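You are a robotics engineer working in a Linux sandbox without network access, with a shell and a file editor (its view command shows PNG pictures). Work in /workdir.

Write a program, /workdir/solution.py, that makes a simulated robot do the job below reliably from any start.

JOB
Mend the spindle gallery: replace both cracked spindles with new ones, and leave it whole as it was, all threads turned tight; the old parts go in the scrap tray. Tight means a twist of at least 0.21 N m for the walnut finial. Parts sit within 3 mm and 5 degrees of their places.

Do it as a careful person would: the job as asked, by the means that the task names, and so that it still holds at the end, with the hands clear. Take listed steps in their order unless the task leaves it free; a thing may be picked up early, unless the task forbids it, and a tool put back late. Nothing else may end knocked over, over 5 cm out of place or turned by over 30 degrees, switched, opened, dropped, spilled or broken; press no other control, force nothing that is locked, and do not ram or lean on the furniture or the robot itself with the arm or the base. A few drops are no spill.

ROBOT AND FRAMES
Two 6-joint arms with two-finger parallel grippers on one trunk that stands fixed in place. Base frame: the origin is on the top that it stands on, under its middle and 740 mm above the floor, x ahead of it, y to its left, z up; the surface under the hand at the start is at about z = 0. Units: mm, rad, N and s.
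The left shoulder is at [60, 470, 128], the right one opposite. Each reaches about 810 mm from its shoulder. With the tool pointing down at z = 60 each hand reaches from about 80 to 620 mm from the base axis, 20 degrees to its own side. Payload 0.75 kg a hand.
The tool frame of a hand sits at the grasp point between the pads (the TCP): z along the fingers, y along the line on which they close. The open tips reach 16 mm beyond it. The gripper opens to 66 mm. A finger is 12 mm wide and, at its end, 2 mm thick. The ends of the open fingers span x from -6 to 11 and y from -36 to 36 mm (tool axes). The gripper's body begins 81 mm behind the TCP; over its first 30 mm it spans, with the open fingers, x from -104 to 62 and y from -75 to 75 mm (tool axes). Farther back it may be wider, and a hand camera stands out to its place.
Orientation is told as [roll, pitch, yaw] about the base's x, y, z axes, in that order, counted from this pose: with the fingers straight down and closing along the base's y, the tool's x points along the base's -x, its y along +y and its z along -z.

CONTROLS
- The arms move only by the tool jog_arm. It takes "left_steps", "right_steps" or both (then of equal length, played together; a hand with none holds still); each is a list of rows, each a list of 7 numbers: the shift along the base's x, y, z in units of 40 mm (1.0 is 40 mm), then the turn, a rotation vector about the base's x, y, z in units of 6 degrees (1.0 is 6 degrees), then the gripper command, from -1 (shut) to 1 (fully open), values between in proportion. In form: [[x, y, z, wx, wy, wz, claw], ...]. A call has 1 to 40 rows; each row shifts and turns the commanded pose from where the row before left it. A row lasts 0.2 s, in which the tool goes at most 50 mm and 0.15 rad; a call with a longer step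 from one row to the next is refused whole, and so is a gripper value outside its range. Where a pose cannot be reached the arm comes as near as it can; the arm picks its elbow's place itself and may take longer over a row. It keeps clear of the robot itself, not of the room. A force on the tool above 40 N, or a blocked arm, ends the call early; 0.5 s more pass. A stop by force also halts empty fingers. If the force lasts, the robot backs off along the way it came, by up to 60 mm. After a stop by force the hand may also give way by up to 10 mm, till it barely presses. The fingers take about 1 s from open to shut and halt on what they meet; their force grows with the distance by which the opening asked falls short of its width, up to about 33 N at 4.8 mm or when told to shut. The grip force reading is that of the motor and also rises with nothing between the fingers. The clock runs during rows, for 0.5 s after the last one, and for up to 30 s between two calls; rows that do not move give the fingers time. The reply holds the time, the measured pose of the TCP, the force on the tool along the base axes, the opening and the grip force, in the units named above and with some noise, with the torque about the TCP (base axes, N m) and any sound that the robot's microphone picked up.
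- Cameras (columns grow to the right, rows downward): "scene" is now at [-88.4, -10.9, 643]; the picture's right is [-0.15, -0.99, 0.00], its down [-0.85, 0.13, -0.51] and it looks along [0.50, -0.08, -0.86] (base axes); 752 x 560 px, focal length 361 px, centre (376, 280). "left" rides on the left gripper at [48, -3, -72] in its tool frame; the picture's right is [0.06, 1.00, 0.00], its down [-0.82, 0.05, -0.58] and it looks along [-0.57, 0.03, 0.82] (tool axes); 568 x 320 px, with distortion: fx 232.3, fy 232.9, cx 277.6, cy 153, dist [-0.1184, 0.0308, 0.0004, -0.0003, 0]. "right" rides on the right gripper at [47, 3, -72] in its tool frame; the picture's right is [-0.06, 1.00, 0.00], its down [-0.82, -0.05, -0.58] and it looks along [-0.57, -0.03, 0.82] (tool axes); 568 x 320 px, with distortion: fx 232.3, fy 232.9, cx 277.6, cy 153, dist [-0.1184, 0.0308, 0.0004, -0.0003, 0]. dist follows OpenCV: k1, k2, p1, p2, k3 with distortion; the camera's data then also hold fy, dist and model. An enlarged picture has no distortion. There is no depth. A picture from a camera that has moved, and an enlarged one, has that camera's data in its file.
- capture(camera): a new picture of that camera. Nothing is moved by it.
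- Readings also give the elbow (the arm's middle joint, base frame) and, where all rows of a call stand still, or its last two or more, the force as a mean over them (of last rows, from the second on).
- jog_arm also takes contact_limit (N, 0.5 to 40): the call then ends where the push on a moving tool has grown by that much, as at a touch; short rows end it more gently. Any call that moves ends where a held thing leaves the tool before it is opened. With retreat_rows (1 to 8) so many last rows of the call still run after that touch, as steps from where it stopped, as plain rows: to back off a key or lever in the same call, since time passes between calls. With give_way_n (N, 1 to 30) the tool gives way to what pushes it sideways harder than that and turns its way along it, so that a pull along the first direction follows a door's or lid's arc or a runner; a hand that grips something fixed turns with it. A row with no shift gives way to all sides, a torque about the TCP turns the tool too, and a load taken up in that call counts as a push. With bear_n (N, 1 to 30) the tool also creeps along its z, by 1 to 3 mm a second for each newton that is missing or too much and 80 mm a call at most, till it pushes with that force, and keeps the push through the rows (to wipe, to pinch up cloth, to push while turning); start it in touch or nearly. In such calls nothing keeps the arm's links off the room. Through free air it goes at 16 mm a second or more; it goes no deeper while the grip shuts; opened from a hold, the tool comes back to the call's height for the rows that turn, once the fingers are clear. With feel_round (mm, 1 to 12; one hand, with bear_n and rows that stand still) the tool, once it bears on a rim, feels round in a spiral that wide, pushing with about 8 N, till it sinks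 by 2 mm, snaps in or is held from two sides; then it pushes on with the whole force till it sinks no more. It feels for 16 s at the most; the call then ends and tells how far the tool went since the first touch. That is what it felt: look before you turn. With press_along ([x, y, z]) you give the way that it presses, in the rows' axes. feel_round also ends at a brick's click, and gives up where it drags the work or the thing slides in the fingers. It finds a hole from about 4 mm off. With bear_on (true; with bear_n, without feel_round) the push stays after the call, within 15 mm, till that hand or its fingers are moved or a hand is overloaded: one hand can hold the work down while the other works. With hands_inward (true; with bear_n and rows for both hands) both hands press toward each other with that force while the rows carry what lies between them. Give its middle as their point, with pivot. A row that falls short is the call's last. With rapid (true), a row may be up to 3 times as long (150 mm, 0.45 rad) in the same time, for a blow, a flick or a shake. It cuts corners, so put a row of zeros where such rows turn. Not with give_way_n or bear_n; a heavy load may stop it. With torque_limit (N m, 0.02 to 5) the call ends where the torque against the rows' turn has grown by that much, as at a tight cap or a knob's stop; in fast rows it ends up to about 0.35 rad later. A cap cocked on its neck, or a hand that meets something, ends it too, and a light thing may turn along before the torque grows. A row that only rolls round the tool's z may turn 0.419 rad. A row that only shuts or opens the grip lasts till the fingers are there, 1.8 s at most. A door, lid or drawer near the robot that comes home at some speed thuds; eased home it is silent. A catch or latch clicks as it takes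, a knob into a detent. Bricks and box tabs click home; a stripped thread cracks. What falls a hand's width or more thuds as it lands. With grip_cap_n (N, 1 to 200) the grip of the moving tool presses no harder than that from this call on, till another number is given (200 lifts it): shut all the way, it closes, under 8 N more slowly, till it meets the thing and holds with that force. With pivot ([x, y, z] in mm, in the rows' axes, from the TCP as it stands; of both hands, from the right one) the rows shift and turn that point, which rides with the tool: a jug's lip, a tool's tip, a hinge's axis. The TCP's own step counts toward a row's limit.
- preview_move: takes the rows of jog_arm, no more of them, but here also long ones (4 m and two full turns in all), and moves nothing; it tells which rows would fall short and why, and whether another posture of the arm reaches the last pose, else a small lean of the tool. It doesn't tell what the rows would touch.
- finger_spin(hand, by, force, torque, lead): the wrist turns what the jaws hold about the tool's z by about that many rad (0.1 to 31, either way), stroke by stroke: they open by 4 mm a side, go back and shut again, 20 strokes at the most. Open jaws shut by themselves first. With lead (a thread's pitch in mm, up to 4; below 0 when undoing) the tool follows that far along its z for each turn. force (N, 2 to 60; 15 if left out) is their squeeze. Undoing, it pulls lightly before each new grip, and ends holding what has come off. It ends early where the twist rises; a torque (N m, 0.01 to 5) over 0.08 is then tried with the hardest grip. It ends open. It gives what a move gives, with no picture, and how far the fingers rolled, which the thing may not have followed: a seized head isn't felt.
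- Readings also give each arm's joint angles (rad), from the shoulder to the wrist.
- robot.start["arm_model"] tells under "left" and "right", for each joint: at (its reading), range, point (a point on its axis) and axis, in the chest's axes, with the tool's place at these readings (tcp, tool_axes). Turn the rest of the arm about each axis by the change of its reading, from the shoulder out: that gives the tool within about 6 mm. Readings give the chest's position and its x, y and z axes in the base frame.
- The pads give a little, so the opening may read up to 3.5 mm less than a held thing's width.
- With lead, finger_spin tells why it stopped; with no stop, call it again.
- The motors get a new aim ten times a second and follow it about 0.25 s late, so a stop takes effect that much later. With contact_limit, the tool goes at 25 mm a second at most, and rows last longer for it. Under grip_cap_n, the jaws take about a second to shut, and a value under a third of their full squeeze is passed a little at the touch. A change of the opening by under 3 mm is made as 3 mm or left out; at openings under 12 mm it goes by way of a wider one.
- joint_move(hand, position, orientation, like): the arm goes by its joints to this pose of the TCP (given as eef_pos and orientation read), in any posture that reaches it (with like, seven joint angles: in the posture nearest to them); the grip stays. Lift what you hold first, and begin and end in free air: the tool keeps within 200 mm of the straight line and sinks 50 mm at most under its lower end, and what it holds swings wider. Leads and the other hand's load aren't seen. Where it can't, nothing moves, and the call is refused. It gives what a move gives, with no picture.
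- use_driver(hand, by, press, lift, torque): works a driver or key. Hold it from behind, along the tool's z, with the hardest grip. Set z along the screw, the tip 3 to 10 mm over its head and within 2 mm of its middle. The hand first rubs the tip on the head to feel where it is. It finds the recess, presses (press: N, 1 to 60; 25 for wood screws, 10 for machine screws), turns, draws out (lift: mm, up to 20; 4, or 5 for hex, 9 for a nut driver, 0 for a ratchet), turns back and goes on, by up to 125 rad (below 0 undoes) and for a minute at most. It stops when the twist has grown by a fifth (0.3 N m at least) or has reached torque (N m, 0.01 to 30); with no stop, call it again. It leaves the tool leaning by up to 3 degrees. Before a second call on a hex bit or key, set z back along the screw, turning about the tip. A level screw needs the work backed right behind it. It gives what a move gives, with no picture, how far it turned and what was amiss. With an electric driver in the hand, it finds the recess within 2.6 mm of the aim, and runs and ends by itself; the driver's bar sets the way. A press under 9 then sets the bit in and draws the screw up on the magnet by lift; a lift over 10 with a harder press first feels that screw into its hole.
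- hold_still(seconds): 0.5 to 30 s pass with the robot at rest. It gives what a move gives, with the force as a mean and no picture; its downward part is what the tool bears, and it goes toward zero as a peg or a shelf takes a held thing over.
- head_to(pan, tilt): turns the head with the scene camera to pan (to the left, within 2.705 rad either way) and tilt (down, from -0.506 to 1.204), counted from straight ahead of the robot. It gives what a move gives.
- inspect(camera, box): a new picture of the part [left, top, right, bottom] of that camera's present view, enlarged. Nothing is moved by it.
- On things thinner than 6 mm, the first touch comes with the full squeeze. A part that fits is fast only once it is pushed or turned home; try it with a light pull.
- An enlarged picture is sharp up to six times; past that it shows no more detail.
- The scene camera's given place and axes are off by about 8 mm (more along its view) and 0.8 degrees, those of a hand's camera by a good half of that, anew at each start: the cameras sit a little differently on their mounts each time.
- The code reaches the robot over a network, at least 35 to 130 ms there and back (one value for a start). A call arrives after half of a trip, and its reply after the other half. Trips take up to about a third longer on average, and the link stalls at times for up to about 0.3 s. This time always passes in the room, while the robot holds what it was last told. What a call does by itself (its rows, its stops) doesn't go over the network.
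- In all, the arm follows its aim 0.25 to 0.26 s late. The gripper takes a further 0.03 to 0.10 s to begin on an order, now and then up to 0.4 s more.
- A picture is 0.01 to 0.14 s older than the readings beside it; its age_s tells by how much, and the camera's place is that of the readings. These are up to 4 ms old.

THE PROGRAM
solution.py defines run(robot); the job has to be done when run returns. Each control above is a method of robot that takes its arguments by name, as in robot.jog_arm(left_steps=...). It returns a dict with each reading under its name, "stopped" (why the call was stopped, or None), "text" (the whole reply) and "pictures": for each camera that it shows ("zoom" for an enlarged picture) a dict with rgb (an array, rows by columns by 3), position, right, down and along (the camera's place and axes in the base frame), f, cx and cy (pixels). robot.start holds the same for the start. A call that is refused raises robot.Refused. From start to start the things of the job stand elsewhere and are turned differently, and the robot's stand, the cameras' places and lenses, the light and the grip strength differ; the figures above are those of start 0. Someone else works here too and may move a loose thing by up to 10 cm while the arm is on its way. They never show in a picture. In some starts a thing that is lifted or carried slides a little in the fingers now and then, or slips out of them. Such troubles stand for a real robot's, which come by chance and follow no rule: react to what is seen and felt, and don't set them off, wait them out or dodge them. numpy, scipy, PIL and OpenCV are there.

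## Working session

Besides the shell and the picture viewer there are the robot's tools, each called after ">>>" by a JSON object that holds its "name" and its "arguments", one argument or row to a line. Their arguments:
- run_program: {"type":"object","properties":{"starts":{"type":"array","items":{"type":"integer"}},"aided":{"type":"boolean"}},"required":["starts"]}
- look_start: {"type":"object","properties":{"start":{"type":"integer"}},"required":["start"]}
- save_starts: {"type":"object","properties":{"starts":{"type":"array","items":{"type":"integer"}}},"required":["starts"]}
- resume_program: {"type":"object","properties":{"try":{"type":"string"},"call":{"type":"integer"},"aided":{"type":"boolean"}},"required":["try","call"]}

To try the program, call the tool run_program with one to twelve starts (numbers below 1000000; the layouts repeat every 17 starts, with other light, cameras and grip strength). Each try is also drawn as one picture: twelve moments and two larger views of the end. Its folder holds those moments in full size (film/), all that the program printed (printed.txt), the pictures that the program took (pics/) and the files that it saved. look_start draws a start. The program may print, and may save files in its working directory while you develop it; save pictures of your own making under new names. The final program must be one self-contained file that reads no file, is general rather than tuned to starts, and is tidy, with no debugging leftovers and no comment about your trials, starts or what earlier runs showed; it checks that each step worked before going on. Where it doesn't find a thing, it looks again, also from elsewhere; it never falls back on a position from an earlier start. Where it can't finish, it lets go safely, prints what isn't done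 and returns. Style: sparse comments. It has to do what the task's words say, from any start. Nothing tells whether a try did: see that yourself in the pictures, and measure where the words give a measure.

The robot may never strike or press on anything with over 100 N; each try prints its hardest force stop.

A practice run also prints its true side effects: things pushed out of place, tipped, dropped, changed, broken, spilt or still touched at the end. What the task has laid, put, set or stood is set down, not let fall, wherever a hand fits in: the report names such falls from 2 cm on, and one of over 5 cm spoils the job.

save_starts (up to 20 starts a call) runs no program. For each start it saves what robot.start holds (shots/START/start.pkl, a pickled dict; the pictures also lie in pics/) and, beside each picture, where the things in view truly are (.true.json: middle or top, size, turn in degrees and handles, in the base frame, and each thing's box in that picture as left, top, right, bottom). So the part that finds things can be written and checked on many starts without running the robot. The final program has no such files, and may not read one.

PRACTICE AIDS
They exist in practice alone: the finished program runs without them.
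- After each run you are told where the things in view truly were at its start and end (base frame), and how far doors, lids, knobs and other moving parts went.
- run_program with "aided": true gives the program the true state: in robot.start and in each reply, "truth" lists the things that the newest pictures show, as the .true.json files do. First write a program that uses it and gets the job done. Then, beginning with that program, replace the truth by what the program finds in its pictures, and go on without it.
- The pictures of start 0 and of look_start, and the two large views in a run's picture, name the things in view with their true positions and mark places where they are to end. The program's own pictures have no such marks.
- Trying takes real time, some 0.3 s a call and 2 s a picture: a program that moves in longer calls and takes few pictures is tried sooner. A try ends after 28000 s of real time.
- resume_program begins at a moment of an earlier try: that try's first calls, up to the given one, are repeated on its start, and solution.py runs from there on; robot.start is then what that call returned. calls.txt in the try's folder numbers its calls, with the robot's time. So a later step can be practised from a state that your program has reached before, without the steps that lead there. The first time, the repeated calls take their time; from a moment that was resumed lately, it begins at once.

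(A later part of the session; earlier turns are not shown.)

>>> {"name": "run_program", "arguments": {
  "starts": [7001,7002,7003,7004,7005,7006,7007,7008,7009]
}}

```text
start 7001: the program ran to its end; ended at 939 s after 443 calls; force stops 0; side effects: none; picture: runs/094_start7001/film.png
truly, at the start (base frame, mm): oak rail base middle [185.0, 26.0, 77.0], turned -61.0 degrees; oak spindle middle [124.0, 136.0, 78.0], turned -61.0 degrees; oak spindle middle [230.0, 367.0, 70.0], turned -119.0 degrees; oak spindle middle [165.0, 63.0, 78.0], turned -61.0 degrees; oak spindle middle [205.0, 324.0, 70.0], turned -119.0 degrees; oak spindle middle [226.0, -47.0, 78.0], turned -61.0 degrees; oak spindle middle [247.0, -84.0, 78.0], turned -61.0 degrees; oak handrail middle [185.0, 26.0, 135.0], turned -61.0 degrees; walnut finial middle [185.0, 26.0, 161.0], turned -61.0 degrees; cracked spindle middle [145.0, 100.0, 78.0], turned -61.0 degrees; cracked spindle middle [206.0, -10.0, 78.0], turned -61.0 degrees; scrap tray top [303.0, -334.0, 4.0], turned -98.0 degrees; spindle holder middle [278.0, 312.0, 11.0], turned -119.0 degrees; leaflet middle [560.0, -13.0, 133.0], turned -79.0 degrees; scrap tray middle [303.0, -334.0, 15.0], turned -98.0 degrees
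truly, at the end (base frame, mm): oak rail base middle [179.0, 40.0, 77.0], turned -61.0 degrees; oak spindle middle [118.0, 151.0, 78.0], turned -61.0 degrees; oak spindle middle [138.0, 114.0, 78.0], turned 79.0 degrees; oak spindle middle [158.0, 77.0, 78.0], turned -61.0 degrees; oak spindle middle [199.0, 4.0, 78.0], turned 168.0 degrees; oak spindle middle [219.0, -33.0, 78.0], turned -61.0 degrees; oak spindle middle [239.0, -70.0, 78.0], turned -61.0 degrees; oak handrail middle [179.0, 40.0, 135.0], turned -61.0 degrees; walnut finial middle [179.0, 40.0, 161.0], turned -10.0 degrees; cracked spindle middle [299.0, -360.0, 13.0], turned -98.0 degrees; cracked spindle middle [305.0, -320.0, 13.0], turned -98.0 degrees; scrap tray top [303.0, -334.0, 4.0], turned -98.0 degrees; scrap tray middle [303.0, -334.0, 15.0], turned -98.0 degrees; spindle holder middle [278.0, 312.0, 11.0], turned -119.0 degrees; walnut brace middle [333.0, 575.0, 18.0], turned -90.0 degrees; walnut brace middle [295.0, 575.0, 18.0], turned -90.0 degrees

start 7002: the program ran to its end; ended at 1039 s after 499 calls; force stops 0; side effects: none; picture: runs/094_start7002/film.png
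truly, at the start (base frame, mm): oak rail base middle [418.0, 9.0, 77.0], turned -71.0 degrees; oak spindle middle [377.0, 129.0, 78.0], turned -71.0 degrees; oak spindle middle [186.0, 267.0, 70.0], turned -62.0 degrees; oak spindle middle [404.0, 49.0, 78.0], turned -71.0 degrees; oak spindle middle [209.0, 222.0, 70.0], turned -62.0 degrees; oak spindle middle [445.0, -70.0, 78.0], turned -71.0 degrees; oak spindle middle [459.0, -110.0, 78.0], turned -71.0 degrees; oak handrail middle [418.0, 9.0, 135.0], turned -71.0 degrees; walnut finial middle [418.0, 9.0, 161.0], turned -71.0 degrees; cracked spindle middle [391.0, 89.0, 78.0], turned -71.0 degrees; cracked spindle middle [431.0, -30.0, 78.0], turned -71.0 degrees; scrap tray top [349.0, -312.0, 4.0], turned -76.0 degrees; spindle holder middle [259.0, 277.0, 11.0], turned -62.0 degrees; scrap tray middle [349.0, -312.0, 15.0], turned -76.0 degrees; leaflet middle [632.0, 58.0, 133.0], turned -89.0 degrees
truly, at the end (base frame, mm): oak rail base middle [408.0, 22.0, 77.0], turned -72.0 degrees; oak spindle middle [370.0, 142.0, 78.0], turned -73.0 degrees; oak spindle middle [383.0, 102.0, 78.0], turned -64.0 degrees; oak spindle middle [395.0, 62.0, 78.0], turned -72.0 degrees; oak spindle middle [420.0, -18.0, 78.0], turned -64.0 degrees; oak spindle middle [433.0, -58.0, 78.0], turned -72.0 degrees; oak spindle middle [446.0, -98.0, 78.0], turned -72.0 degrees; oak handrail middle [408.0, 22.0, 135.0], turned -73.0 degrees; walnut finial middle [408.0, 22.0, 161.0], turned -4.0 degrees; cracked spindle middle [342.0, -292.0, 13.0], turned 105.0 degrees; cracked spindle middle [352.0, -328.0, 13.0], turned 104.0 degrees; scrap tray top [349.0, -312.0, 4.0], turned -76.0 degrees; walnut brace middle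 [333.0, 575.0, 18.0], turned -90.0 degrees; scrap tray middle [349.0, -312.0, 15.0], turned -76.0 degrees; walnut brace middle [295.0, 575.0, 18.0], turned -90.0 degrees; walnut brace middle [371.0, 575.0, 18.0], turned -90.0 degrees

start 7003: the program ran to its end; ended at 932 s after 450 calls; force stops 0; side effects: none; picture: runs/094_start7003/film.png
truly, at the start (base frame, mm): oak rail base middle [198.0, 6.0, 77.0], turned -62.0 degrees; oak spindle middle [138.0, 117.0, 78.0], turned -62.0 degrees; oak spindle middle [248.0, 274.0, 70.0], turned -98.0 degrees; oak spindle middle [178.0, 43.0, 78.0], turned -62.0 degrees; oak spindle middle [241.0, 225.0, 70.0], turned -98.0 degrees; oak spindle middle [237.0, -68.0, 78.0], turned -62.0 degrees; oak spindle middle [257.0, -105.0, 78.0], turned -62.0 degrees; oak handrail middle [198.0, 6.0, 135.0], turned -62.0 degrees; walnut finial middle [198.0, 6.0, 161.0], turned -62.0 degrees; cracked spindle middle [158.0, 80.0, 78.0], turned -62.0 degrees; cracked spindle middle [218.0, -31.0, 78.0], turned -62.0 degrees; scrap tray top [221.0, -312.0, 4.0], turned -113.0 degrees; spindle holder middle [313.0, 240.0, 11.0], turned -98.0 degrees; leaflet middle [579.0, -8.0, 133.0], turned -88.0 degrees; scrap tray middle [221.0, -312.0, 15.0], turned -113.0 degrees
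truly, at the end (base frame, mm): oak rail base middle [193.0, 19.0, 77.0], turned -61.0 degrees; oak spindle middle [132.0, 130.0, 78.0], turned -61.0 degrees; oak spindle middle [213.0, -17.0, 78.0], turned -170.0 degrees; oak spindle middle [173.0, 56.0, 78.0], turned -61.0 degrees; oak spindle middle [152.0, 93.0, 78.0], turned 91.0 degrees; oak spindle middle [233.0, -54.0, 78.0], turned -61.0 degrees; oak spindle middle [254.0, -91.0, 78.0], turned -61.0 degrees; oak handrail middle [193.0, 19.0, 135.0], turned -61.0 degrees; walnut finial middle [193.0, 19.0, 161.0], turned 60.0 degrees; cracked spindle middle [211.0, -333.0, 13.0], turned -113.0 degrees; cracked spindle middle [227.0, -299.0, 13.0], turned -113.0 degrees; scrap tray top [221.0, -312.0, 4.0], turned -113.0 degrees; walnut brace middle [333.0, 575.0, 18.0], turned -90.0 degrees; walnut brace middle [295.0, 575.0, 18.0], turned -90.0 degrees; walnut brace middle [371.0, 575.0, 18.0], turned -90.0 degrees; walnut brace middle [257.0, 575.0, 18.0], turned -90.0 degrees

start 7004: the program ran to its end; ended at 1002 s after 487 calls; force stops 0; side effects: none; picture: runs/094_start7004/film.png
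truly, at the start (base frame, mm): oak rail base middle [258.0, -34.0, 77.0], turned -51.0 degrees; oak spindle middle [178.0, 64.0, 78.0], turned -51.0 degrees; oak spindle middle [205.0, 232.0, 70.0], turned -90.0 degrees; oak spindle middle [231.0, -1.0, 78.0], turned -51.0 degrees; oak spindle middle [205.0, 182.0, 70.0], turned -90.0 degrees; oak spindle middle [311.0, -99.0, 78.0], turned -51.0 degrees; oak spindle middle [337.0, -132.0, 78.0], turned -51.0 degrees; oak handrail middle [258.0, -34.0, 135.0], turned -51.0 degrees; walnut finial middle [258.0, -34.0, 161.0], turned -51.0 degrees; cracked spindle middle [205.0, 31.0, 78.0], turned -51.0 degrees; cracked spindle middle [284.0, -66.0, 78.0], turned -51.0 degrees; scrap tray top [319.0, -339.0, 4.0], turned -102.0 degrees; spindle holder middle [274.0, 207.0, 11.0], turned -90.0 degrees; scrap tray middle [319.0, -339.0, 15.0], turned -102.0 degrees; leaflet middle [571.0, 58.0, 133.0], turned -106.0 degrees
truly, at the end (base frame, mm): oak rail base middle [250.0, -46.0, 77.0], turned -51.0 degrees; oak spindle middle [171.0, 52.0, 78.0], turned -51.0 degrees; oak spindle middle [276.0, -79.0, 78.0], turned -80.0 degrees; oak spindle middle [224.0, -13.0, 78.0], turned -51.0 degrees; oak spindle middle [198.0, 20.0, 78.0], turned -96.0 degrees; oak spindle middle [302.0, -111.0, 78.0], turned -51.0 degrees; oak spindle middle [329.0, -144.0, 78.0], turned -51.0 degrees; oak handrail middle [250.0, -46.0, 135.0], turned -51.0 degrees; walnut finial middle [250.0, -46.0, 161.0], turned -174.0 degrees; cracked spindle middle [315.0, -359.0, 13.0], turned -102.0 degrees; cracked spindle middle [324.0, -316.0, 13.0], turned -101.0 degrees; scrap tray top [319.0, -339.0, 4.0], turned -102.0 degrees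; scrap tray middle [319.0, -339.0, 15.0], turned -102.0 degrees; walnut brace middle [333.0, 575.0, 18.0], turned -90.0 degrees; walnut brace middle [295.0, 575.0, 18.0], turned -90.0 degrees; walnut brace middle [371.0, 575.0, 18.0], turned -90.0 degrees

start 7005: the program ran to its end; ended at 1020 s after 470 calls; force stops 0; side effects: none; picture: runs/094_start7005/film.png
truly, at the start (base frame, mm): oak rail base middle [323.0, -38.0, 77.0], turned -128.0 degrees; oak spindle middle [401.0, 62.0, 78.0], turned -128.0 degrees; oak spindle middle [280.0, 292.0, 70.0], turned -99.0 degrees; oak spindle middle [349.0, -5.0, 78.0], turned -128.0 degrees; oak spindle middle [272.0, 243.0, 70.0], turned -99.0 degrees; oak spindle middle [271.0, -104.0, 78.0], turned -128.0 degrees; oak spindle middle [245.0, -137.0, 78.0], turned -128.0 degrees; oak handrail middle [323.0, -38.0, 135.0], turned -128.0 degrees; walnut finial middle [323.0, -38.0, 161.0], turned -128.0 degrees; cracked spindle middle [375.0, 29.0, 78.0], turned -128.0 degrees; cracked spindle middle [297.0, -71.0, 78.0], turned -128.0 degrees; scrap tray top [300.0, -309.0, 4.0], turned -120.0 degrees; spindle holder middle [344.0, 256.0, 11.0], turned -99.0 degrees; scrap tray middle [300.0, -309.0, 15.0], turned -120.0 degrees; leaflet middle [621.0, -6.0, 133.0], turned -88.0 degrees
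truly, at the end (base frame, mm): oak rail base middle [319.0, -43.0, 77.0], turned -128.0 degrees; oak spindle middle [396.0, 56.0, 78.0], turned -128.0 degrees; oak spindle middle [370.0, 23.0, 78.0], turned -146.0 degrees; oak spindle middle [344.0, -10.0, 78.0], turned -128.0 degrees; oak spindle middle [293.0, -76.0, 78.0], turned -157.0 degrees; oak spindle middle [267.0, -109.0, 78.0], turned -128.0 degrees; oak spindle middle [241.0, -142.0, 78.0], turned -128.0 degrees; oak handrail middle [318.0, -43.0, 135.0], turned -128.0 degrees; walnut finial middle [319.0, -43.0, 161.0], turned 121.0 degrees; cracked spindle middle [312.0, -288.0, 13.0], turned 60.0 degrees; cracked spindle middle [292.0, -320.0, 13.0], turned -120.0 degrees; scrap tray top [300.0, -309.0, 4.0], turned -120.0 degrees; scrap tray middle [300.0, -309.0, 15.0], turned -120.0 degrees; walnut brace middle [333.0, 575.0, 18.0], turned -90.0 degrees; walnut brace middle [295.0, 575.0, 18.0], turned -90.0 degrees; walnut brace middle [371.0, 575.0, 18.0], turned -90.0 degrees

start 7006: the program ran to its end; ended at 1014 s after 493 calls; force stops 0; side effects: none; picture: runs/094_start7006/film.png
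truly, at the start (base frame, mm): oak rail base middle [260.0, 6.0, 77.0], turned -104.0 degrees; oak spindle middle [291.0, 128.0, 78.0], turned -104.0 degrees; oak spindle middle [188.0, 293.0, 70.0], turned -64.0 degrees; oak spindle middle [270.0, 47.0, 78.0], turned -104.0 degrees; oak spindle middle [209.0, 248.0, 70.0], turned -64.0 degrees; oak spindle middle [240.0, -76.0, 78.0], turned -104.0 degrees; oak spindle middle [230.0, -117.0, 78.0], turned -104.0 degrees; oak handrail middle [260.0, 6.0, 135.0], turned -104.0 degrees; walnut finial middle [260.0, 6.0, 161.0], turned -104.0 degrees; cracked spindle middle [280.0, 87.0, 78.0], turned -104.0 degrees; cracked spindle middle [250.0, -35.0, 78.0], turned -104.0 degrees; scrap tray top [202.0, -301.0, 4.0], turned -97.0 degrees; spindle holder middle [261.0, 300.0, 11.0], turned -64.0 degrees; leaflet middle [538.0, -33.0, 133.0], turned -81.0 degrees; scrap tray middle [202.0, -301.0, 15.0], turned -97.0 degrees
truly, at the end (base frame, mm): oak rail base middle [250.0, -11.0, 77.0], turned -107.0 degrees; oak spindle middle [287.0, 109.0, 78.0], turned -107.0 degrees; oak spindle middle [238.0, -51.0, 78.0], turned -86.0 degrees; oak spindle middle [263.0, 29.0, 78.0], turned -107.0 degrees; oak spindle middle [275.0, 69.0, 78.0], turned -74.0 degrees; oak spindle middle [226.0, -92.0, 78.0], turned -107.0 degrees; oak spindle middle [214.0, -132.0, 78.0], turned -107.0 degrees; oak handrail middle [250.0, -11.0, 135.0], turned -107.0 degrees; walnut finial middle [250.0, -11.0, 161.0], turned -164.0 degrees; cracked spindle middle [200.0, -315.0, 13.0], turned 83.0 degrees; cracked spindle middle [205.0, -273.0, 13.0], turned 83.0 degrees; scrap tray top [202.0, -301.0, 4.0], turned -97.0 degrees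; walnut brace middle [333.0, 575.0, 18.0], turned -90.0 degrees; walnut brace middle [295.0, 575.0, 18.0], turned -90.0 degrees; spindle holder middle [260.0, 300.0, 11.0], turned -64.0 degrees; walnut brace middle [371.0, 575.0, 18.0], turned -90.0 degrees
Trouble: the handrail does not come down on the bench

start 7007: the program ran to its end; ended at 1040 s after 495 calls; force stops 0; side effects: none; picture: runs/094_start7007/film.png
truly, at the start (base frame, mm): oak rail base middle [284.0, 63.0, 77.0], turned -62.0 degrees; oak spindle middle [226.0, 174.0, 78.0], turned -62.0 degrees; oak spindle middle [134.0, 346.0, 70.0], turned -82.0 degrees; oak spindle middle [265.0, 100.0, 78.0], turned -62.0 degrees; oak spindle middle [140.0, 296.0, 70.0], turned -82.0 degrees; oak spindle middle [323.0, -12.0, 78.0], turned -62.0 degrees; oak spindle middle [343.0, -49.0, 78.0], turned -62.0 degrees; oak handrail middle [284.0, 63.0, 135.0], turned -62.0 degrees; walnut finial middle [284.0, 63.0, 161.0], turned -62.0 degrees; cracked spindle middle [245.0, 137.0, 78.0], turned -62.0 degrees; cracked spindle middle [304.0, 26.0, 78.0], turned -62.0 degrees; scrap tray top [228.0, -263.0, 4.0], turned -112.0 degrees; spindle holder middle [206.0, 330.0, 11.0], turned -82.0 degrees; leaflet middle [525.0, -5.0, 133.0], turned -88.0 degrees; scrap tray middle [228.0, -263.0, 15.0], turned -112.0 degrees
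truly, at the end (base frame, mm): oak rail base middle [276.0, 65.0, 77.0], turned -64.0 degrees; oak spindle middle [221.0, 179.0, 78.0], turned -64.0 degrees; oak spindle middle [294.0, 27.0, 78.0], turned 30.0 degrees; oak spindle middle [258.0, 103.0, 78.0], turned -64.0 degrees; oak spindle middle [240.0, 141.0, 78.0], turned -79.0 degrees; oak spindle middle [312.0, -10.0, 78.0], turned -64.0 degrees; oak spindle middle [331.0, -48.0, 78.0], turned -64.0 degrees; oak handrail middle [276.0, 65.0, 135.0], turned -64.0 degrees; walnut finial middle [276.0, 65.0, 161.0], turned 54.0 degrees; cracked spindle middle [234.0, -249.0, 13.0], turned -112.0 degrees; cracked spindle middle [222.0, -279.0, 13.0], turned -112.0 degrees; scrap tray top [228.0, -263.0, 4.0], turned -112.0 degrees; spindle holder middle [206.0, 330.0, 11.0], turned -82.0 degrees; walnut brace middle [271.0, 625.0, 18.0], turned -90.0 degrees; scrap tray middle [228.0, -263.0, 15.0], turned -112.0 degrees; walnut brace middle [233.0, 625.0, 18.0], turned -90.0 degrees

start 7008: the program ran to its end; ended at 1032 s after 481 calls; force stops 0; side effects: none; picture: runs/094_start7008/film.png
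truly, at the start (base frame, mm): oak rail base middle [196.0, 45.0, 77.0], turned -78.0 degrees; oak spindle middle [170.0, 168.0, 78.0], turned -78.0 degrees; oak spindle middle [141.0, 349.0, 70.0], turned -82.0 degrees; oak spindle middle [187.0, 86.0, 78.0], turned -78.0 degrees; oak spindle middle [147.0, 299.0, 70.0], turned -82.0 degrees; oak spindle middle [214.0, -37.0, 78.0], turned -78.0 degrees; oak spindle middle [223.0, -78.0, 78.0], turned -78.0 degrees; oak handrail middle [196.0, 45.0, 135.0], turned -78.0 degrees; walnut finial middle [196.0, 45.0, 161.0], turned -78.0 degrees; cracked spindle middle [178.0, 127.0, 78.0], turned -78.0 degrees; cracked spindle middle [205.0, 4.0, 78.0], turned -78.0 degrees; scrap tray top [157.0, -280.0, 4.0], turned -128.0 degrees; spindle holder middle [212.0, 333.0, 11.0], turned -82.0 degrees; leaflet middle [451.0, 20.0, 133.0], turned -86.0 degrees; walnut brace middle [321.0, 575.0, 18.0], turned -90.0 degrees; walnut brace middle [283.0, 575.0, 18.0], turned -90.0 degrees
truly, at the end (base frame, mm): oak rail base middle [187.0, 60.0, 77.0], turned -83.0 degrees; oak spindle middle [172.0, 185.0, 78.0], turned -83.0 degrees; oak spindle middle [192.0, 18.0, 78.0], turned 70.0 degrees; oak spindle middle [182.0, 101.0, 78.0], turned -83.0 degrees; oak spindle middle [177.0, 143.0, 78.0], turned -83.0 degrees; oak spindle middle [198.0, -24.0, 78.0], turned -83.0 degrees; oak spindle middle [203.0, -65.0, 78.0], turned -83.0 degrees; oak handrail middle [187.0, 60.0, 135.0], turned -83.0 degrees; walnut finial middle [187.0, 60.0, 161.0], turned -131.0 degrees; cracked spindle middle [145.0, -292.0, 13.0], turned -128.0 degrees; cracked spindle middle [163.0, -269.0, 13.0], turned -128.0 degrees; scrap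 tray top [157.0, -280.0, 4.0], turned -128.0 degrees; walnut brace middle [321.0, 575.0, 18.0], turned -90.0 degrees; walnut brace middle [283.0, 575.0, 18.0], turned -90.0 degrees; spindle holder middle [212.0, 335.0, 11.0], turned -83.0 degrees; walnut brace middle [245.0, 575.0, 18.0], turned -90.0 degrees
Trouble: the handrail is not where it was

start 7009: the program ran to its end; ended at 949 s after 458 calls; force stops 0; side effects: none; picture: runs/094_start7009/film.png
truly, at the start (base frame, mm): oak rail base middle [353.0, 62.0, 77.0], turned -54.0 degrees; oak spindle middle [278.0, 163.0, 78.0], turned -54.0 degrees; oak spindle middle [276.0, 348.0, 70.0], turned -94.0 degrees; oak spindle middle [328.0, 96.0, 78.0], turned -54.0 degrees; oak spindle middle [273.0, 298.0, 70.0], turned -94.0 degrees; oak spindle middle [403.0, -5.0, 78.0], turned -54.0 degrees; oak spindle middle [428.0, -39.0, 78.0], turned -54.0 degrees; oak handrail middle [353.0, 62.0, 135.0], turned -54.0 degrees; walnut finial middle [353.0, 62.0, 161.0], turned -54.0 degrees; cracked spindle middle [303.0, 130.0, 78.0], turned -54.0 degrees; cracked spindle middle [378.0, 28.0, 78.0], turned -54.0 degrees; scrap tray top [218.0, -299.0, 4.0], turned -106.0 degrees; spindle holder middle [343.0, 318.0, 11.0], turned -94.0 degrees; scrap tray middle [218.0, -299.0, 15.0], turned -106.0 degrees; leaflet middle [614.0, 58.0, 133.0], turned -89.0 degrees
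truly, at the end (base frame, mm): oak rail base middle [349.0, 67.0, 77.0], turned -54.0 degrees; oak spindle middle [274.0, 169.0, 78.0], turned -54.0 degrees; oak spindle middle [299.0, 135.0, 78.0], turned -160.0 degrees; oak spindle middle [324.0, 101.0, 78.0], turned -54.0 degrees; oak spindle middle [373.0, 33.0, 78.0], turned -160.0 degrees; oak spindle middle [398.0, -1.0, 78.0], turned -54.0 degrees; oak spindle middle [423.0, -35.0, 78.0], turned -54.0 degrees; oak handrail middle [349.0, 67.0, 135.0], turned -54.0 degrees; walnut finial middle [349.0, 67.0, 161.0], turned 129.0 degrees; cracked spindle middle [225.0, -274.0, 13.0], turned -106.0 degrees; cracked spindle middle [213.0, -312.0, 13.0], turned -106.0 degrees; scrap tray top [218.0, -299.0, 4.0], turned -106.0 degrees; spindle holder middle [343.0, 318.0, 11.0], turned -94.0 degrees; walnut brace middle [295.0, 575.0, 18.0], turned -90.0 degrees; walnut brace middle [333.0, 575.0, 18.0], turned -90.0 degrees; walnut brace middle [257.0, 575.0, 18.0], turned -90.0 degrees
```

```bash
cd /workdir; sed -n 1,3p runs/094_start7006/calls.txt | cut -c1-200; sed -n 112,150p runs/094_start7006/calls.txt | cut -c1-150; ls runs/094_start7006/pics | sed -n 1,200p | grep png | sed -n 30,60p | tr '\n' ' '; cat dev/sheet.py
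```

```text
1 4.8 s jog_arm
2 5.5 s joint_move
3 10.2 s jog_arm
112 235.3 s jog_arm
113 237.5 s jog_arm
114 239.8 s jog_arm
115 241.5 s jog_arm
116 242.9 s jog_arm
117 247.8 s jog_arm
118 247.8 s capture
119 249.0 s jog_arm
120 256.9 s jog_arm
121 256.9 s capture
122 260.2 s jog_arm
123 260.3 s capture
124 264.2 s jog_arm
125 264.3 s capture
126 265.9 s jog_arm
127 270.5 s jog_arm
128 279.9 s jog_arm
129 280.7 s joint_move
130 280.8 s capture
131 283.5 s jog_arm
132 285.6 s jog_arm
133 287.8 s jog_arm
134 296.4 s jog_arm
135 298.4 s jog_arm
136 302.8 s jog_arm
137 302.9 s capture
138 303.4 s inspect
139 303.9 s inspect
140 304.0 s capture
141 314.4 s jog_arm
142 314.4 s capture
143 317.2 s jog_arm
144 319.3 s jog_arm
145 321.5 s jog_arm
146 323.7 s jog_arm
147 325.9 s jog_arm
148 328.0 s jog_arm
149 330.2 s jog_arm
150 331.9 s jog_arm
156_right.png 162_right.png 171_scene.png 172_zoom.png 173_zoom.png 174_right.png 176_right.png 189_right.png 192_zoom.png 195_left.png 199_left.png 201_left.png 205_zoom.png 206_left.png 210_right.png 212_right.png 214_right.png 221_right.png 223_right.png 228_right.png 234_left.png 236_left.png 238_left.png 246_zoom.png 247_left.png 250_right.png 252_right.png 254_right.png 261_right.png 263_right.png 269_right.png import sys,glob
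from PIL import Image, ImageDraw
d=sys.argv[1]; names=sys.argv[2:]
cols=4; w,h=480,270
W=Image.new('RGB',(cols*w,((len(names)+cols-1)//cols)*h))
for i,n in enumerate(names):
    f=sorted(glob.glob('/workdir/runs/%s/pics/%03d_*.png'%(d,int(n))))[-1]
    im=Image.open(f).convert('RGB'); im.thumbnail((w,h))
    ImageDraw.Draw(im).text((4,4),n,fill=(255,255,0))
    W.paste(im,((i%cols)*w,(i//cols)*h))
W.save('/tmp/a.png')
```

```bash
cd /workdir && md5sum solution.py && wc -l solution.py && ls
```

```text
f07518d900d816d594a2c2d2f66c8b20  solution.py
2341 solution.py
__pycache__
dev
mont.py
pics
runs
shots
solution.py
src
src_v1
src_v10
src_v11
src_v12
src_v2
src_v3
src_v4
src_v5
src_v6
src_v7
src_v8
src_v9
start0
```

>>> {"name": "run_program", "arguments": {
  "starts": [7010,7011,7012,7013,7014,7015,7016,7017]
}}

```text
start 7010: the program ran to its end; ended at 1104 s after 526 calls; force stops 0; side effects: none; picture: runs/095_start7010/film.png
truly, at the start (base frame, mm): oak rail base middle [241.0, -19.0, 77.0], turned -57.0 degrees; oak spindle middle [172.0, 87.0, 78.0], turned -57.0 degrees; oak spindle middle [164.0, 265.0, 70.0], turned -67.0 degrees; oak spindle middle [218.0, 16.0, 78.0], turned -57.0 degrees; oak spindle middle [184.0, 219.0, 70.0], turned -67.0 degrees; oak spindle middle [287.0, -89.0, 78.0], turned -57.0 degrees; oak spindle middle [311.0, -124.0, 78.0], turned -57.0 degrees; oak handrail middle [241.0, -19.0, 135.0], turned -57.0 degrees; walnut finial middle [241.0, -19.0, 161.0], turned -57.0 degrees; cracked spindle middle [195.0, 51.0, 78.0], turned -57.0 degrees; cracked spindle middle [264.0, -54.0, 78.0], turned -57.0 degrees; scrap tray top [215.0, -306.0, 4.0], turned -79.0 degrees; spindle holder middle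 [237.0, 270.0, 11.0], turned -67.0 degrees; leaflet middle [575.0, 121.0, 133.0], turned -102.0 degrees; scrap tray middle [215.0, -306.0, 15.0], turned -79.0 degrees
truly, at the end (base frame, mm): oak rail base middle [239.0, -24.0, 77.0], turned -57.0 degrees; oak spindle middle [170.0, 81.0, 78.0], turned -57.0 degrees; oak spindle middle [193.0, 46.0, 78.0], turned -64.0 degrees; oak spindle middle [216.0, 11.0, 78.0], turned -57.0 degrees; oak spindle middle [261.0, -60.0, 78.0], turned -72.0 degrees; oak spindle middle [284.0, -95.0, 78.0], turned -57.0 degrees; oak spindle middle [307.0, -130.0, 78.0], turned -57.0 degrees; oak handrail middle [238.0, -25.0, 135.0], turned -57.0 degrees; walnut finial middle [239.0, -24.0, 161.0], turned 11.0 degrees; cracked spindle middle [220.0, -334.0, 13.0], turned -79.0 degrees; cracked spindle middle [210.0, -289.0, 13.0], turned -79.0 degrees; scrap tray top [215.0, -306.0, 4.0], turned -79.0 degrees; walnut brace middle [333.0, 575.0, 18.0], turned -90.0 degrees; walnut brace middle [295.0, 575.0, 18.0], turned -90.0 degrees; walnut brace middle [371.0, 575.0, 18.0], turned -90.0 degrees; walnut brace middle [257.0, 575.0, 18.0], turned -90.0 degrees

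start 7011: the program ran to its end; ended at 1037 s after 507 calls; force stops 0; side effects: none; picture: runs/095_start7011/film.png
truly, at the start (base frame, mm): oak rail base middle [375.0, 41.0, 77.0], turned -120.0 degrees; oak spindle middle [437.0, 150.0, 78.0], turned -120.0 degrees; oak spindle middle [197.0, 309.0, 70.0], turned -54.0 degrees; oak spindle middle [396.0, 77.0, 78.0], turned -120.0 degrees; oak spindle middle [227.0, 269.0, 70.0], turned -54.0 degrees; oak spindle middle [333.0, -32.0, 78.0], turned -120.0 degrees; oak spindle middle [313.0, -69.0, 78.0], turned -120.0 degrees; oak handrail middle [375.0, 41.0, 135.0], turned -120.0 degrees; walnut finial middle [375.0, 41.0, 161.0], turned -120.0 degrees; cracked spindle middle [416.0, 114.0, 78.0], turned -120.0 degrees; cracked spindle middle [354.0, 4.0, 78.0], turned -120.0 degrees; scrap tray top [291.0, -245.0, 4.0], turned 53.0 degrees; scrap tray middle [291.0, -245.0, 15.0], turned 53.0 degrees; spindle holder middle [268.0, 330.0, 11.0], turned -54.0 degrees; leaflet middle [617.0, 8.0, 133.0], turned -87.0 degrees
truly, at the end (base frame, mm): oak rail base middle [344.0, 71.0, 77.0], turned -120.0 degrees; oak spindle middle [408.0, 180.0, 78.0], turned -120.0 degrees; oak spindle middle [323.0, 34.0, 78.0], turned -91.0 degrees; oak spindle middle [365.0, 107.0, 78.0], turned -120.0 degrees; oak spindle middle [386.0, 143.0, 78.0], turned -84.0 degrees; oak spindle middle [302.0, -2.0, 78.0], turned -120.0 degrees; oak spindle middle [281.0, -38.0, 78.0], turned -120.0 degrees; oak handrail middle [344.0, 71.0, 135.0], turned -120.0 degrees; walnut finial middle [344.0, 71.0, 161.0], turned 147.0 degrees; cracked spindle middle [280.0, -260.0, 13.0], turned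 53.0 degrees; cracked spindle middle [299.0, -236.0, 13.0], turned 52.0 degrees; scrap tray top [291.0, -245.0, 4.0], turned 53.0 degrees; spindle holder middle [266.0, 331.0, 11.0], turned -55.0 degrees; walnut brace middle [333.0, 575.0, 18.0], turned -90.0 degrees; walnut brace middle [295.0, 575.0, 18.0], turned -90.0 degrees; walnut brace middle [371.0, 575.0, 18.0], turned -90.0 degrees

start 7012: the program ran to its end; ended at 1076 s after 504 calls; force stops 0; side effects: none; picture: runs/095_start7012/film.png
truly, at the start (base frame, mm): oak rail base middle [305.0, 18.0, 77.0], turned -107.0 degrees; oak spindle middle [343.0, 138.0, 78.0], turned -107.0 degrees; oak spindle middle [337.0, 360.0, 70.0], turned -122.0 degrees; oak spindle middle [318.0, 58.0, 78.0], turned -107.0 degrees; oak spindle middle [311.0, 318.0, 70.0], turned -122.0 degrees; oak spindle middle [280.0, -62.0, 78.0], turned -107.0 degrees; oak spindle middle [268.0, -102.0, 78.0], turned -107.0 degrees; oak handrail middle [305.0, 18.0, 135.0], turned -107.0 degrees; walnut finial middle [305.0, 18.0, 161.0], turned -107.0 degrees; cracked spindle middle [330.0, 98.0, 78.0], turned -107.0 degrees; cracked spindle middle [293.0, -22.0, 78.0], turned -107.0 degrees; scrap tray top [317.0, -309.0, 4.0], turned -116.0 degrees; spindle holder middle [383.0, 303.0, 11.0], turned -122.0 degrees; scrap tray middle [317.0, -309.0, 15.0], turned -116.0 degrees; leaflet middle [626.0, -55.0, 133.0], turned -89.0 degrees
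truly, at the end (base frame, mm): oak rail base middle [291.0, 35.0, 77.0], turned -109.0 degrees; oak spindle middle [332.0, 154.0, 78.0], turned -109.0 degrees; oak spindle middle [277.0, -5.0, 78.0], turned -172.0 degrees; oak spindle middle [305.0, 75.0, 78.0], turned -109.0 degrees; oak spindle middle [318.0, 115.0, 78.0], turned -157.0 degrees; oak spindle middle [264.0, -44.0, 78.0], turned -109.0 degrees; oak spindle middle [250.0, -84.0, 78.0], turned -109.0 degrees; oak handrail middle [291.0, 35.0, 135.0], turned -109.0 degrees; walnut finial middle [291.0, 35.0, 161.0], turned -151.0 degrees; cracked spindle middle [327.0, -288.0, 13.0], turned 64.0 degrees; cracked spindle middle [311.0, -325.0, 13.0], turned 65.0 degrees; scrap tray top [317.0, -309.0, 4.0], turned -116.0 degrees; walnut brace middle [333.0, 575.0, 18.0], turned -90.0 degrees; walnut brace middle [295.0, 575.0, 18.0], turned -90.0 degrees; walnut brace middle [371.0, 575.0, 18.0], turned -90.0 degrees; scrap tray middle [317.0, -309.0, 15.0], turned -116.0 degrees

start 7013: the program ran to its end; ended at 1013 s after 475 calls; force stops 0; side effects: none; picture: runs/095_start7013/film.png
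truly, at the start (base frame, mm): oak rail base middle [322.0, -37.0, 77.0], turned -50.0 degrees; oak spindle middle [241.0, 59.0, 78.0], turned -50.0 degrees; oak spindle middle [242.0, 259.0, 70.0], turned -107.0 degrees; oak spindle middle [295.0, -5.0, 78.0], turned -50.0 degrees; oak spindle middle [227.0, 212.0, 70.0], turned -107.0 degrees; oak spindle middle [376.0, -102.0, 78.0], turned -50.0 degrees; oak spindle middle [402.0, -134.0, 78.0], turned -50.0 degrees; oak handrail middle [322.0, -37.0, 135.0], turned -50.0 degrees; walnut finial middle [322.0, -37.0, 161.0], turned -50.0 degrees; cracked spindle middle [268.0, 27.0, 78.0], turned -50.0 degrees; cracked spindle middle [349.0, -70.0, 78.0], turned -50.0 degrees; scrap tray top [219.0, -316.0, 4.0], turned -123.0 degrees; spindle holder middle [300.0, 216.0, 11.0], turned -107.0 degrees; scrap tray middle [219.0, -316.0, 15.0], turned -123.0 degrees; leaflet middle [612.0, -27.0, 133.0], turned -95.0 degrees
truly, at the end (base frame, mm): oak rail base middle [317.0, -44.0, 77.0], turned -50.0 degrees; oak spindle middle [236.0, 52.0, 78.0], turned -50.0 degrees; oak spindle middle [263.0, 20.0, 78.0], turned -111.0 degrees; oak spindle middle [290.0, -11.0, 78.0], turned -50.0 degrees; oak spindle middle [345.0, -75.0, 78.0], turned -83.0 degrees; oak spindle middle [372.0, -107.0, 78.0], turned -50.0 degrees; oak spindle middle [399.0, -139.0, 78.0], turned -50.0 degrees; oak handrail middle [317.0, -43.0, 135.0], turned -50.0 degrees; walnut finial middle [317.0, -44.0, 161.0], turned -124.0 degrees; cracked spindle middle [208.0, -333.0, 13.0], turned -123.0 degrees; cracked spindle middle [223.0, -308.0, 13.0], turned -123.0 degrees; scrap tray top [219.0, -316.0, 4.0], turned -123.0 degrees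; walnut brace middle [333.0, 475.0, 18.0], turned -90.0 degrees; walnut brace middle [295.0, 475.0, 18.0], turned -90.0 degrees; walnut brace middle [371.0, 475.0, 18.0], turned -90.0 degrees; walnut brace middle [257.0, 475.0, 18.0], turned -90.0 degrees

start 7014: the program ran to its end; ended at 986 s after 476 calls; force stops 0; side effects: none; picture: runs/095_start7014/film.png
truly, at the start (base frame, mm): oak rail base middle [278.0, -22.0, 77.0], turned -111.0 degrees; oak spindle middle [322.0, 96.0, 78.0], turned -111.0 degrees; oak spindle middle [130.0, 240.0, 70.0], turned -76.0 degrees; oak spindle middle [293.0, 18.0, 78.0], turned -111.0 degrees; oak spindle middle [142.0, 191.0, 70.0], turned -76.0 degrees; oak spindle middle [249.0, -100.0, 78.0], turned -111.0 degrees; oak spindle middle [234.0, -140.0, 78.0], turned -111.0 degrees; oak handrail middle [278.0, -22.0, 135.0], turned -111.0 degrees; walnut finial middle [278.0, -22.0, 161.0], turned -111.0 degrees; cracked spindle middle [308.0, 57.0, 78.0], turned -111.0 degrees; cracked spindle middle [264.0, -61.0, 78.0], turned -111.0 degrees; scrap tray top [194.0, -283.0, 4.0], turned -106.0 degrees; spindle holder middle [203.0, 233.0, 11.0], turned -76.0 degrees; leaflet middle [502.0, 106.0, 133.0], turned -93.0 degrees; scrap tray middle [194.0, -283.0, 15.0], turned -106.0 degrees
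truly, at the end (base frame, mm): oak rail base middle [274.0, -31.0, 77.0], turned -113.0 degrees; oak spindle middle [323.0, 85.0, 78.0], turned -113.0 degrees; oak spindle middle [307.0, 46.0, 78.0], turned -72.0 degrees; oak spindle middle [290.0, 7.0, 78.0], turned -113.0 degrees; oak spindle middle [258.0, -70.0, 78.0], turned -97.0 degrees; oak spindle middle [242.0, -109.0, 78.0], turned -113.0 degrees; oak spindle middle [225.0, -147.0, 78.0], turned -113.0 degrees; oak handrail middle [274.0, -31.0, 135.0], turned -113.0 degrees; walnut finial middle [274.0, -31.0, 161.0], turned -174.0 degrees; cracked spindle middle [198.0, -269.0, 13.0], turned 74.0 degrees; cracked spindle middle [187.0, -302.0, 13.0], turned -106.0 degrees; scrap tray top [195.0, -280.0, 4.0], turned -106.0 degrees; walnut brace middle [295.0, 575.0, 18.0], turned -90.0 degrees; walnut brace middle [333.0, 575.0, 18.0], turned -90.0 degrees; walnut brace middle [257.0, 575.0, 18.0], turned -90.0 degrees; walnut brace middle [371.0, 575.0, 18.0], turned -90.0 degrees

start 7015: the program ran to its end; ended at 933 s after 438 calls; force stops 0; side effects: none; picture: runs/095_start7015/film.png
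truly, at the start (base frame, mm): oak rail base middle [193.0, -35.0, 77.0], turned -110.0 degrees; oak spindle middle [237.0, 83.0, 78.0], turned -110.0 degrees; oak spindle middle [215.0, 290.0, 70.0], turned -54.0 degrees; oak spindle middle [208.0, 4.0, 78.0], turned -110.0 degrees; oak spindle middle [244.0, 249.0, 70.0], turned -54.0 degrees; oak spindle middle [164.0, -114.0, 78.0], turned -110.0 degrees; oak spindle middle [149.0, -153.0, 78.0], turned -110.0 degrees; oak handrail middle [193.0, -35.0, 135.0], turned -110.0 degrees; walnut finial middle [193.0, -35.0, 161.0], turned -110.0 degrees; cracked spindle middle [222.0, 44.0, 78.0], turned -110.0 degrees; cracked spindle middle [178.0, -74.0, 78.0], turned -110.0 degrees; scrap tray top [283.0, -315.0, 4.0], turned -57.0 degrees; scrap tray middle [283.0, -315.0, 15.0], turned -57.0 degrees; spindle holder middle [285.0, 310.0, 11.0], turned -54.0 degrees; leaflet middle [550.0, 91.0, 133.0], turned -99.0 degrees
truly, at the end (base frame, mm): oak rail base middle [180.0, -50.0, 77.0], turned -117.0 degrees; oak spindle middle [237.0, 63.0, 78.0], turned -117.0 degrees; oak spindle middle [161.0, -87.0, 78.0], turned -129.0 degrees; oak spindle middle [199.0, -12.0, 78.0], turned -117.0 degrees; oak spindle middle [218.0, 25.0, 78.0], turned -81.0 degrees; oak spindle middle [143.0, -125.0, 78.0], turned -117.0 degrees; oak spindle middle [124.0, -162.0, 78.0], turned -116.0 degrees; oak handrail middle [180.0, -49.0, 135.0], turned -117.0 degrees; walnut finial middle [180.0, -50.0, 161.0], turned -124.0 degrees; cracked spindle middle [296.0, -334.0, 13.0], turned 124.0 degrees; cracked spindle middle [278.0, -305.0, 13.0], turned 123.0 degrees; scrap tray top [283.0, -315.0, 4.0], turned -57.0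 degrees; scrap tray middle [283.0, -315.0, 15.0], turned -57.0 degrees; walnut brace middle [321.0, 575.0, 18.0], turned -90.0 degrees; spindle holder middle [285.0, 310.0, 11.0], turned -54.0 degrees; walnut brace middle [283.0, 575.0, 18.0], turned -90.0 degrees

start 7016: the program ran to its end; ended at 971 s after 452 calls; force stops 0; side effects: none; picture: runs/095_start7016/film.png
truly, at the start (base frame, mm): oak rail base middle [352.0, 71.0, 77.0], turned -135.0 degrees; oak spindle middle [441.0, 160.0, 78.0], turned -135.0 degrees; oak spindle middle [186.0, 379.0, 70.0], turned -123.0 degrees; oak spindle middle [381.0, 101.0, 78.0], turned -135.0 degrees; oak spindle middle [159.0, 337.0, 70.0], turned -123.0 degrees; oak spindle middle [292.0, 12.0, 78.0], turned -135.0 degrees; oak spindle middle [263.0, -18.0, 78.0], turned -135.0 degrees; oak handrail middle [352.0, 71.0, 135.0], turned -135.0 degrees; walnut finial middle [352.0, 71.0, 161.0], turned -135.0 degrees; cracked spindle middle [411.0, 130.0, 78.0], turned -135.0 degrees; cracked spindle middle [322.0, 41.0, 78.0], turned -135.0 degrees; scrap tray top [155.0, -196.0, 4.0], turned -59.0 degrees; spindle holder middle [230.0, 320.0, 11.0], turned -123.0 degrees; leaflet middle [623.0, 116.0, 133.0], turned -90.0 degrees; walnut brace middle [333.0, 575.0, 18.0], turned -90.0 degrees; walnut brace middle [295.0, 575.0, 18.0], turned -90.0 degrees
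truly, at the end (base frame, mm): oak rail base middle [342.0, 82.0, 77.0], turned -135.0 degrees; oak spindle middle [431.0, 170.0, 78.0], turned -135.0 degrees; oak spindle middle [312.0, 52.0, 78.0], turned -134.0 degrees; oak spindle middle [372.0, 111.0, 78.0], turned -135.0 degrees; oak spindle middle [401.0, 141.0, 78.0], turned -68.0 degrees; oak spindle middle [283.0, 22.0, 78.0], turned -135.0 degrees; oak spindle middle [253.0, -7.0, 78.0], turned -135.0 degrees; oak handrail middle [342.0, 82.0, 135.0], turned -135.0 degrees; walnut finial middle [342.0, 82.0, 161.0], turned 32.0 degrees; cracked spindle middle [144.0, -180.0, 13.0], turned 142.0 degrees; cracked spindle middle [164.0, -211.0, 13.0], turned 124.0 degrees; scrap tray top [155.0, -196.0, 4.0], turned -59.0 degrees; walnut brace middle [333.0, 575.0, 18.0], turned -90.0 degrees; walnut brace middle [295.0, 575.0, 18.0], turned -90.0 degrees; walnut brace middle [371.0, 575.0, 18.0], turned -90.0 degrees; walnut brace middle [257.0, 575.0, 18.0], turned -90.0 degrees

start 7017: the program ran to its end; ended at 916 s after 446 calls; force stops 0; side effects: none; picture: runs/095_start7017/film.png
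truly, at the start (base frame, mm): oak rail base middle [236.0, 65.0, 77.0], turned -162.0 degrees; oak spindle middle [356.0, 103.0, 78.0], turned -162.0 degrees; oak spindle middle [319.0, 358.0, 70.0], turned -107.0 degrees; oak spindle middle [276.0, 77.0, 78.0], turned -162.0 degrees; oak spindle middle [305.0, 310.0, 70.0], turned -107.0 degrees; oak spindle middle [116.0, 26.0, 78.0], turned -162.0 degrees; oak handrail middle [236.0, 65.0, 135.0], turned -162.0 degrees; walnut finial middle [236.0, 65.0, 161.0], turned -162.0 degrees; cracked spindle middle [316.0, 90.0, 78.0], turned -162.0 degrees; scrap tray top [268.0, -332.0, 4.0], turned -72.0 degrees; spindle holder middle [378.0, 314.0, 11.0], turned -107.0 degrees; scrap tray middle [268.0, -332.0, 15.0], turned -72.0 degrees; leaflet middle [536.0, 1.0, 133.0], turned -98.0 degrees; walnut brace middle [333.0, 575.0, 18.0], turned -90.0 degrees; walnut brace middle [295.0, 575.0, 18.0], turned -90.0 degrees; walnut brace middle [371.0, 575.0, 18.0], turned -90.0 degrees
truly, at the end (base frame, mm): oak rail base middle [236.0, 72.0, 77.0], turned -163.0 degrees; oak spindle middle [356.0, 108.0, 78.0], turned -163.0 degrees; oak spindle middle [316.0, 96.0, 78.0], turned -109.0 degrees; oak spindle middle [276.0, 84.0, 78.0], turned -163.0 degrees; oak spindle middle [195.0, 60.0, 78.0], turned 159.0 degrees; oak spindle middle [155.0, 48.0, 78.0], turned -163.0 degrees; oak spindle middle [115.0, 36.0, 78.0], turned -163.0 degrees; oak handrail middle [236.0, 72.0, 135.0], turned -163.0 degrees; walnut finial middle [236.0, 72.0, 161.0], turned -12.0 degrees; cracked spindle middle [271.0, -341.0, 13.0], turned 109.0 degrees; cracked spindle middle [263.0, -315.0, 13.0], turned 108.0 degrees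; scrap tray top [268.0, -332.0, 4.0], turned -72.0 degrees; scrap tray middle [268.0, -332.0, 15.0], turned -72.0 degrees; walnut brace middle [333.0, 575.0, 18.0], turned -90.0 degrees; walnut brace middle [295.0, 575.0, 18.0], turned -90.0 degrees; spindle holder middle [378.0, 314.0, 11.0], turned -107.0 degrees
```

```bash
cd /workdir && for d in runs/095_start70*; do echo "== $d"; cat $d/printed.txt | head -20; done; ls runs/095_start7011 | head -20; ls src dev
```

```text
== runs/095_start7010
== runs/095_start7011
== runs/095_start7012
== runs/095_start7013
== runs/095_start7014
== runs/095_start7015
== runs/095_start7016
== runs/095_start7017
calls.txt
film
film.png
pics
printed.txt
solution.py
dev:
__pycache__
all.py
an1.py
an10.py
an11.py
an12.py
an13.py
an14.py
an15.py
an16.py
an17.py
an18.py
an19.py
an2.py
an20.py
an21.py
an22.py
an23.py
an3.py
an4.py
an5.py
an6.py
an7.py
an8.py
an9.py
clean_v12.py
cross.py
cross2.py
cross3.py
drop.py
hooks.py
kin.py
lay.py
lib.py
mk.py
mkres.sh
off.py
replay.py
res.py
scrapchk.py
sheet.py
show.py
sim.py
sim2.py
sim3.py
stages.py
sub.py
survey.py
t1.py
t10.py
t11.py
t12.py
t13.py
t14.py
t15.py
t9.py
t_break.py
t_unthread.py
x1.py
x10.py
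x2.py
x3.py
x4.py
x5.py
x6.py
x7.py
x8.py
x9.py

src:
a2_parts.py
a_geom.py
b_vision.py
c_arm.py
d2_seek.py
d_find.py
e_hand.py
f_job.py
```

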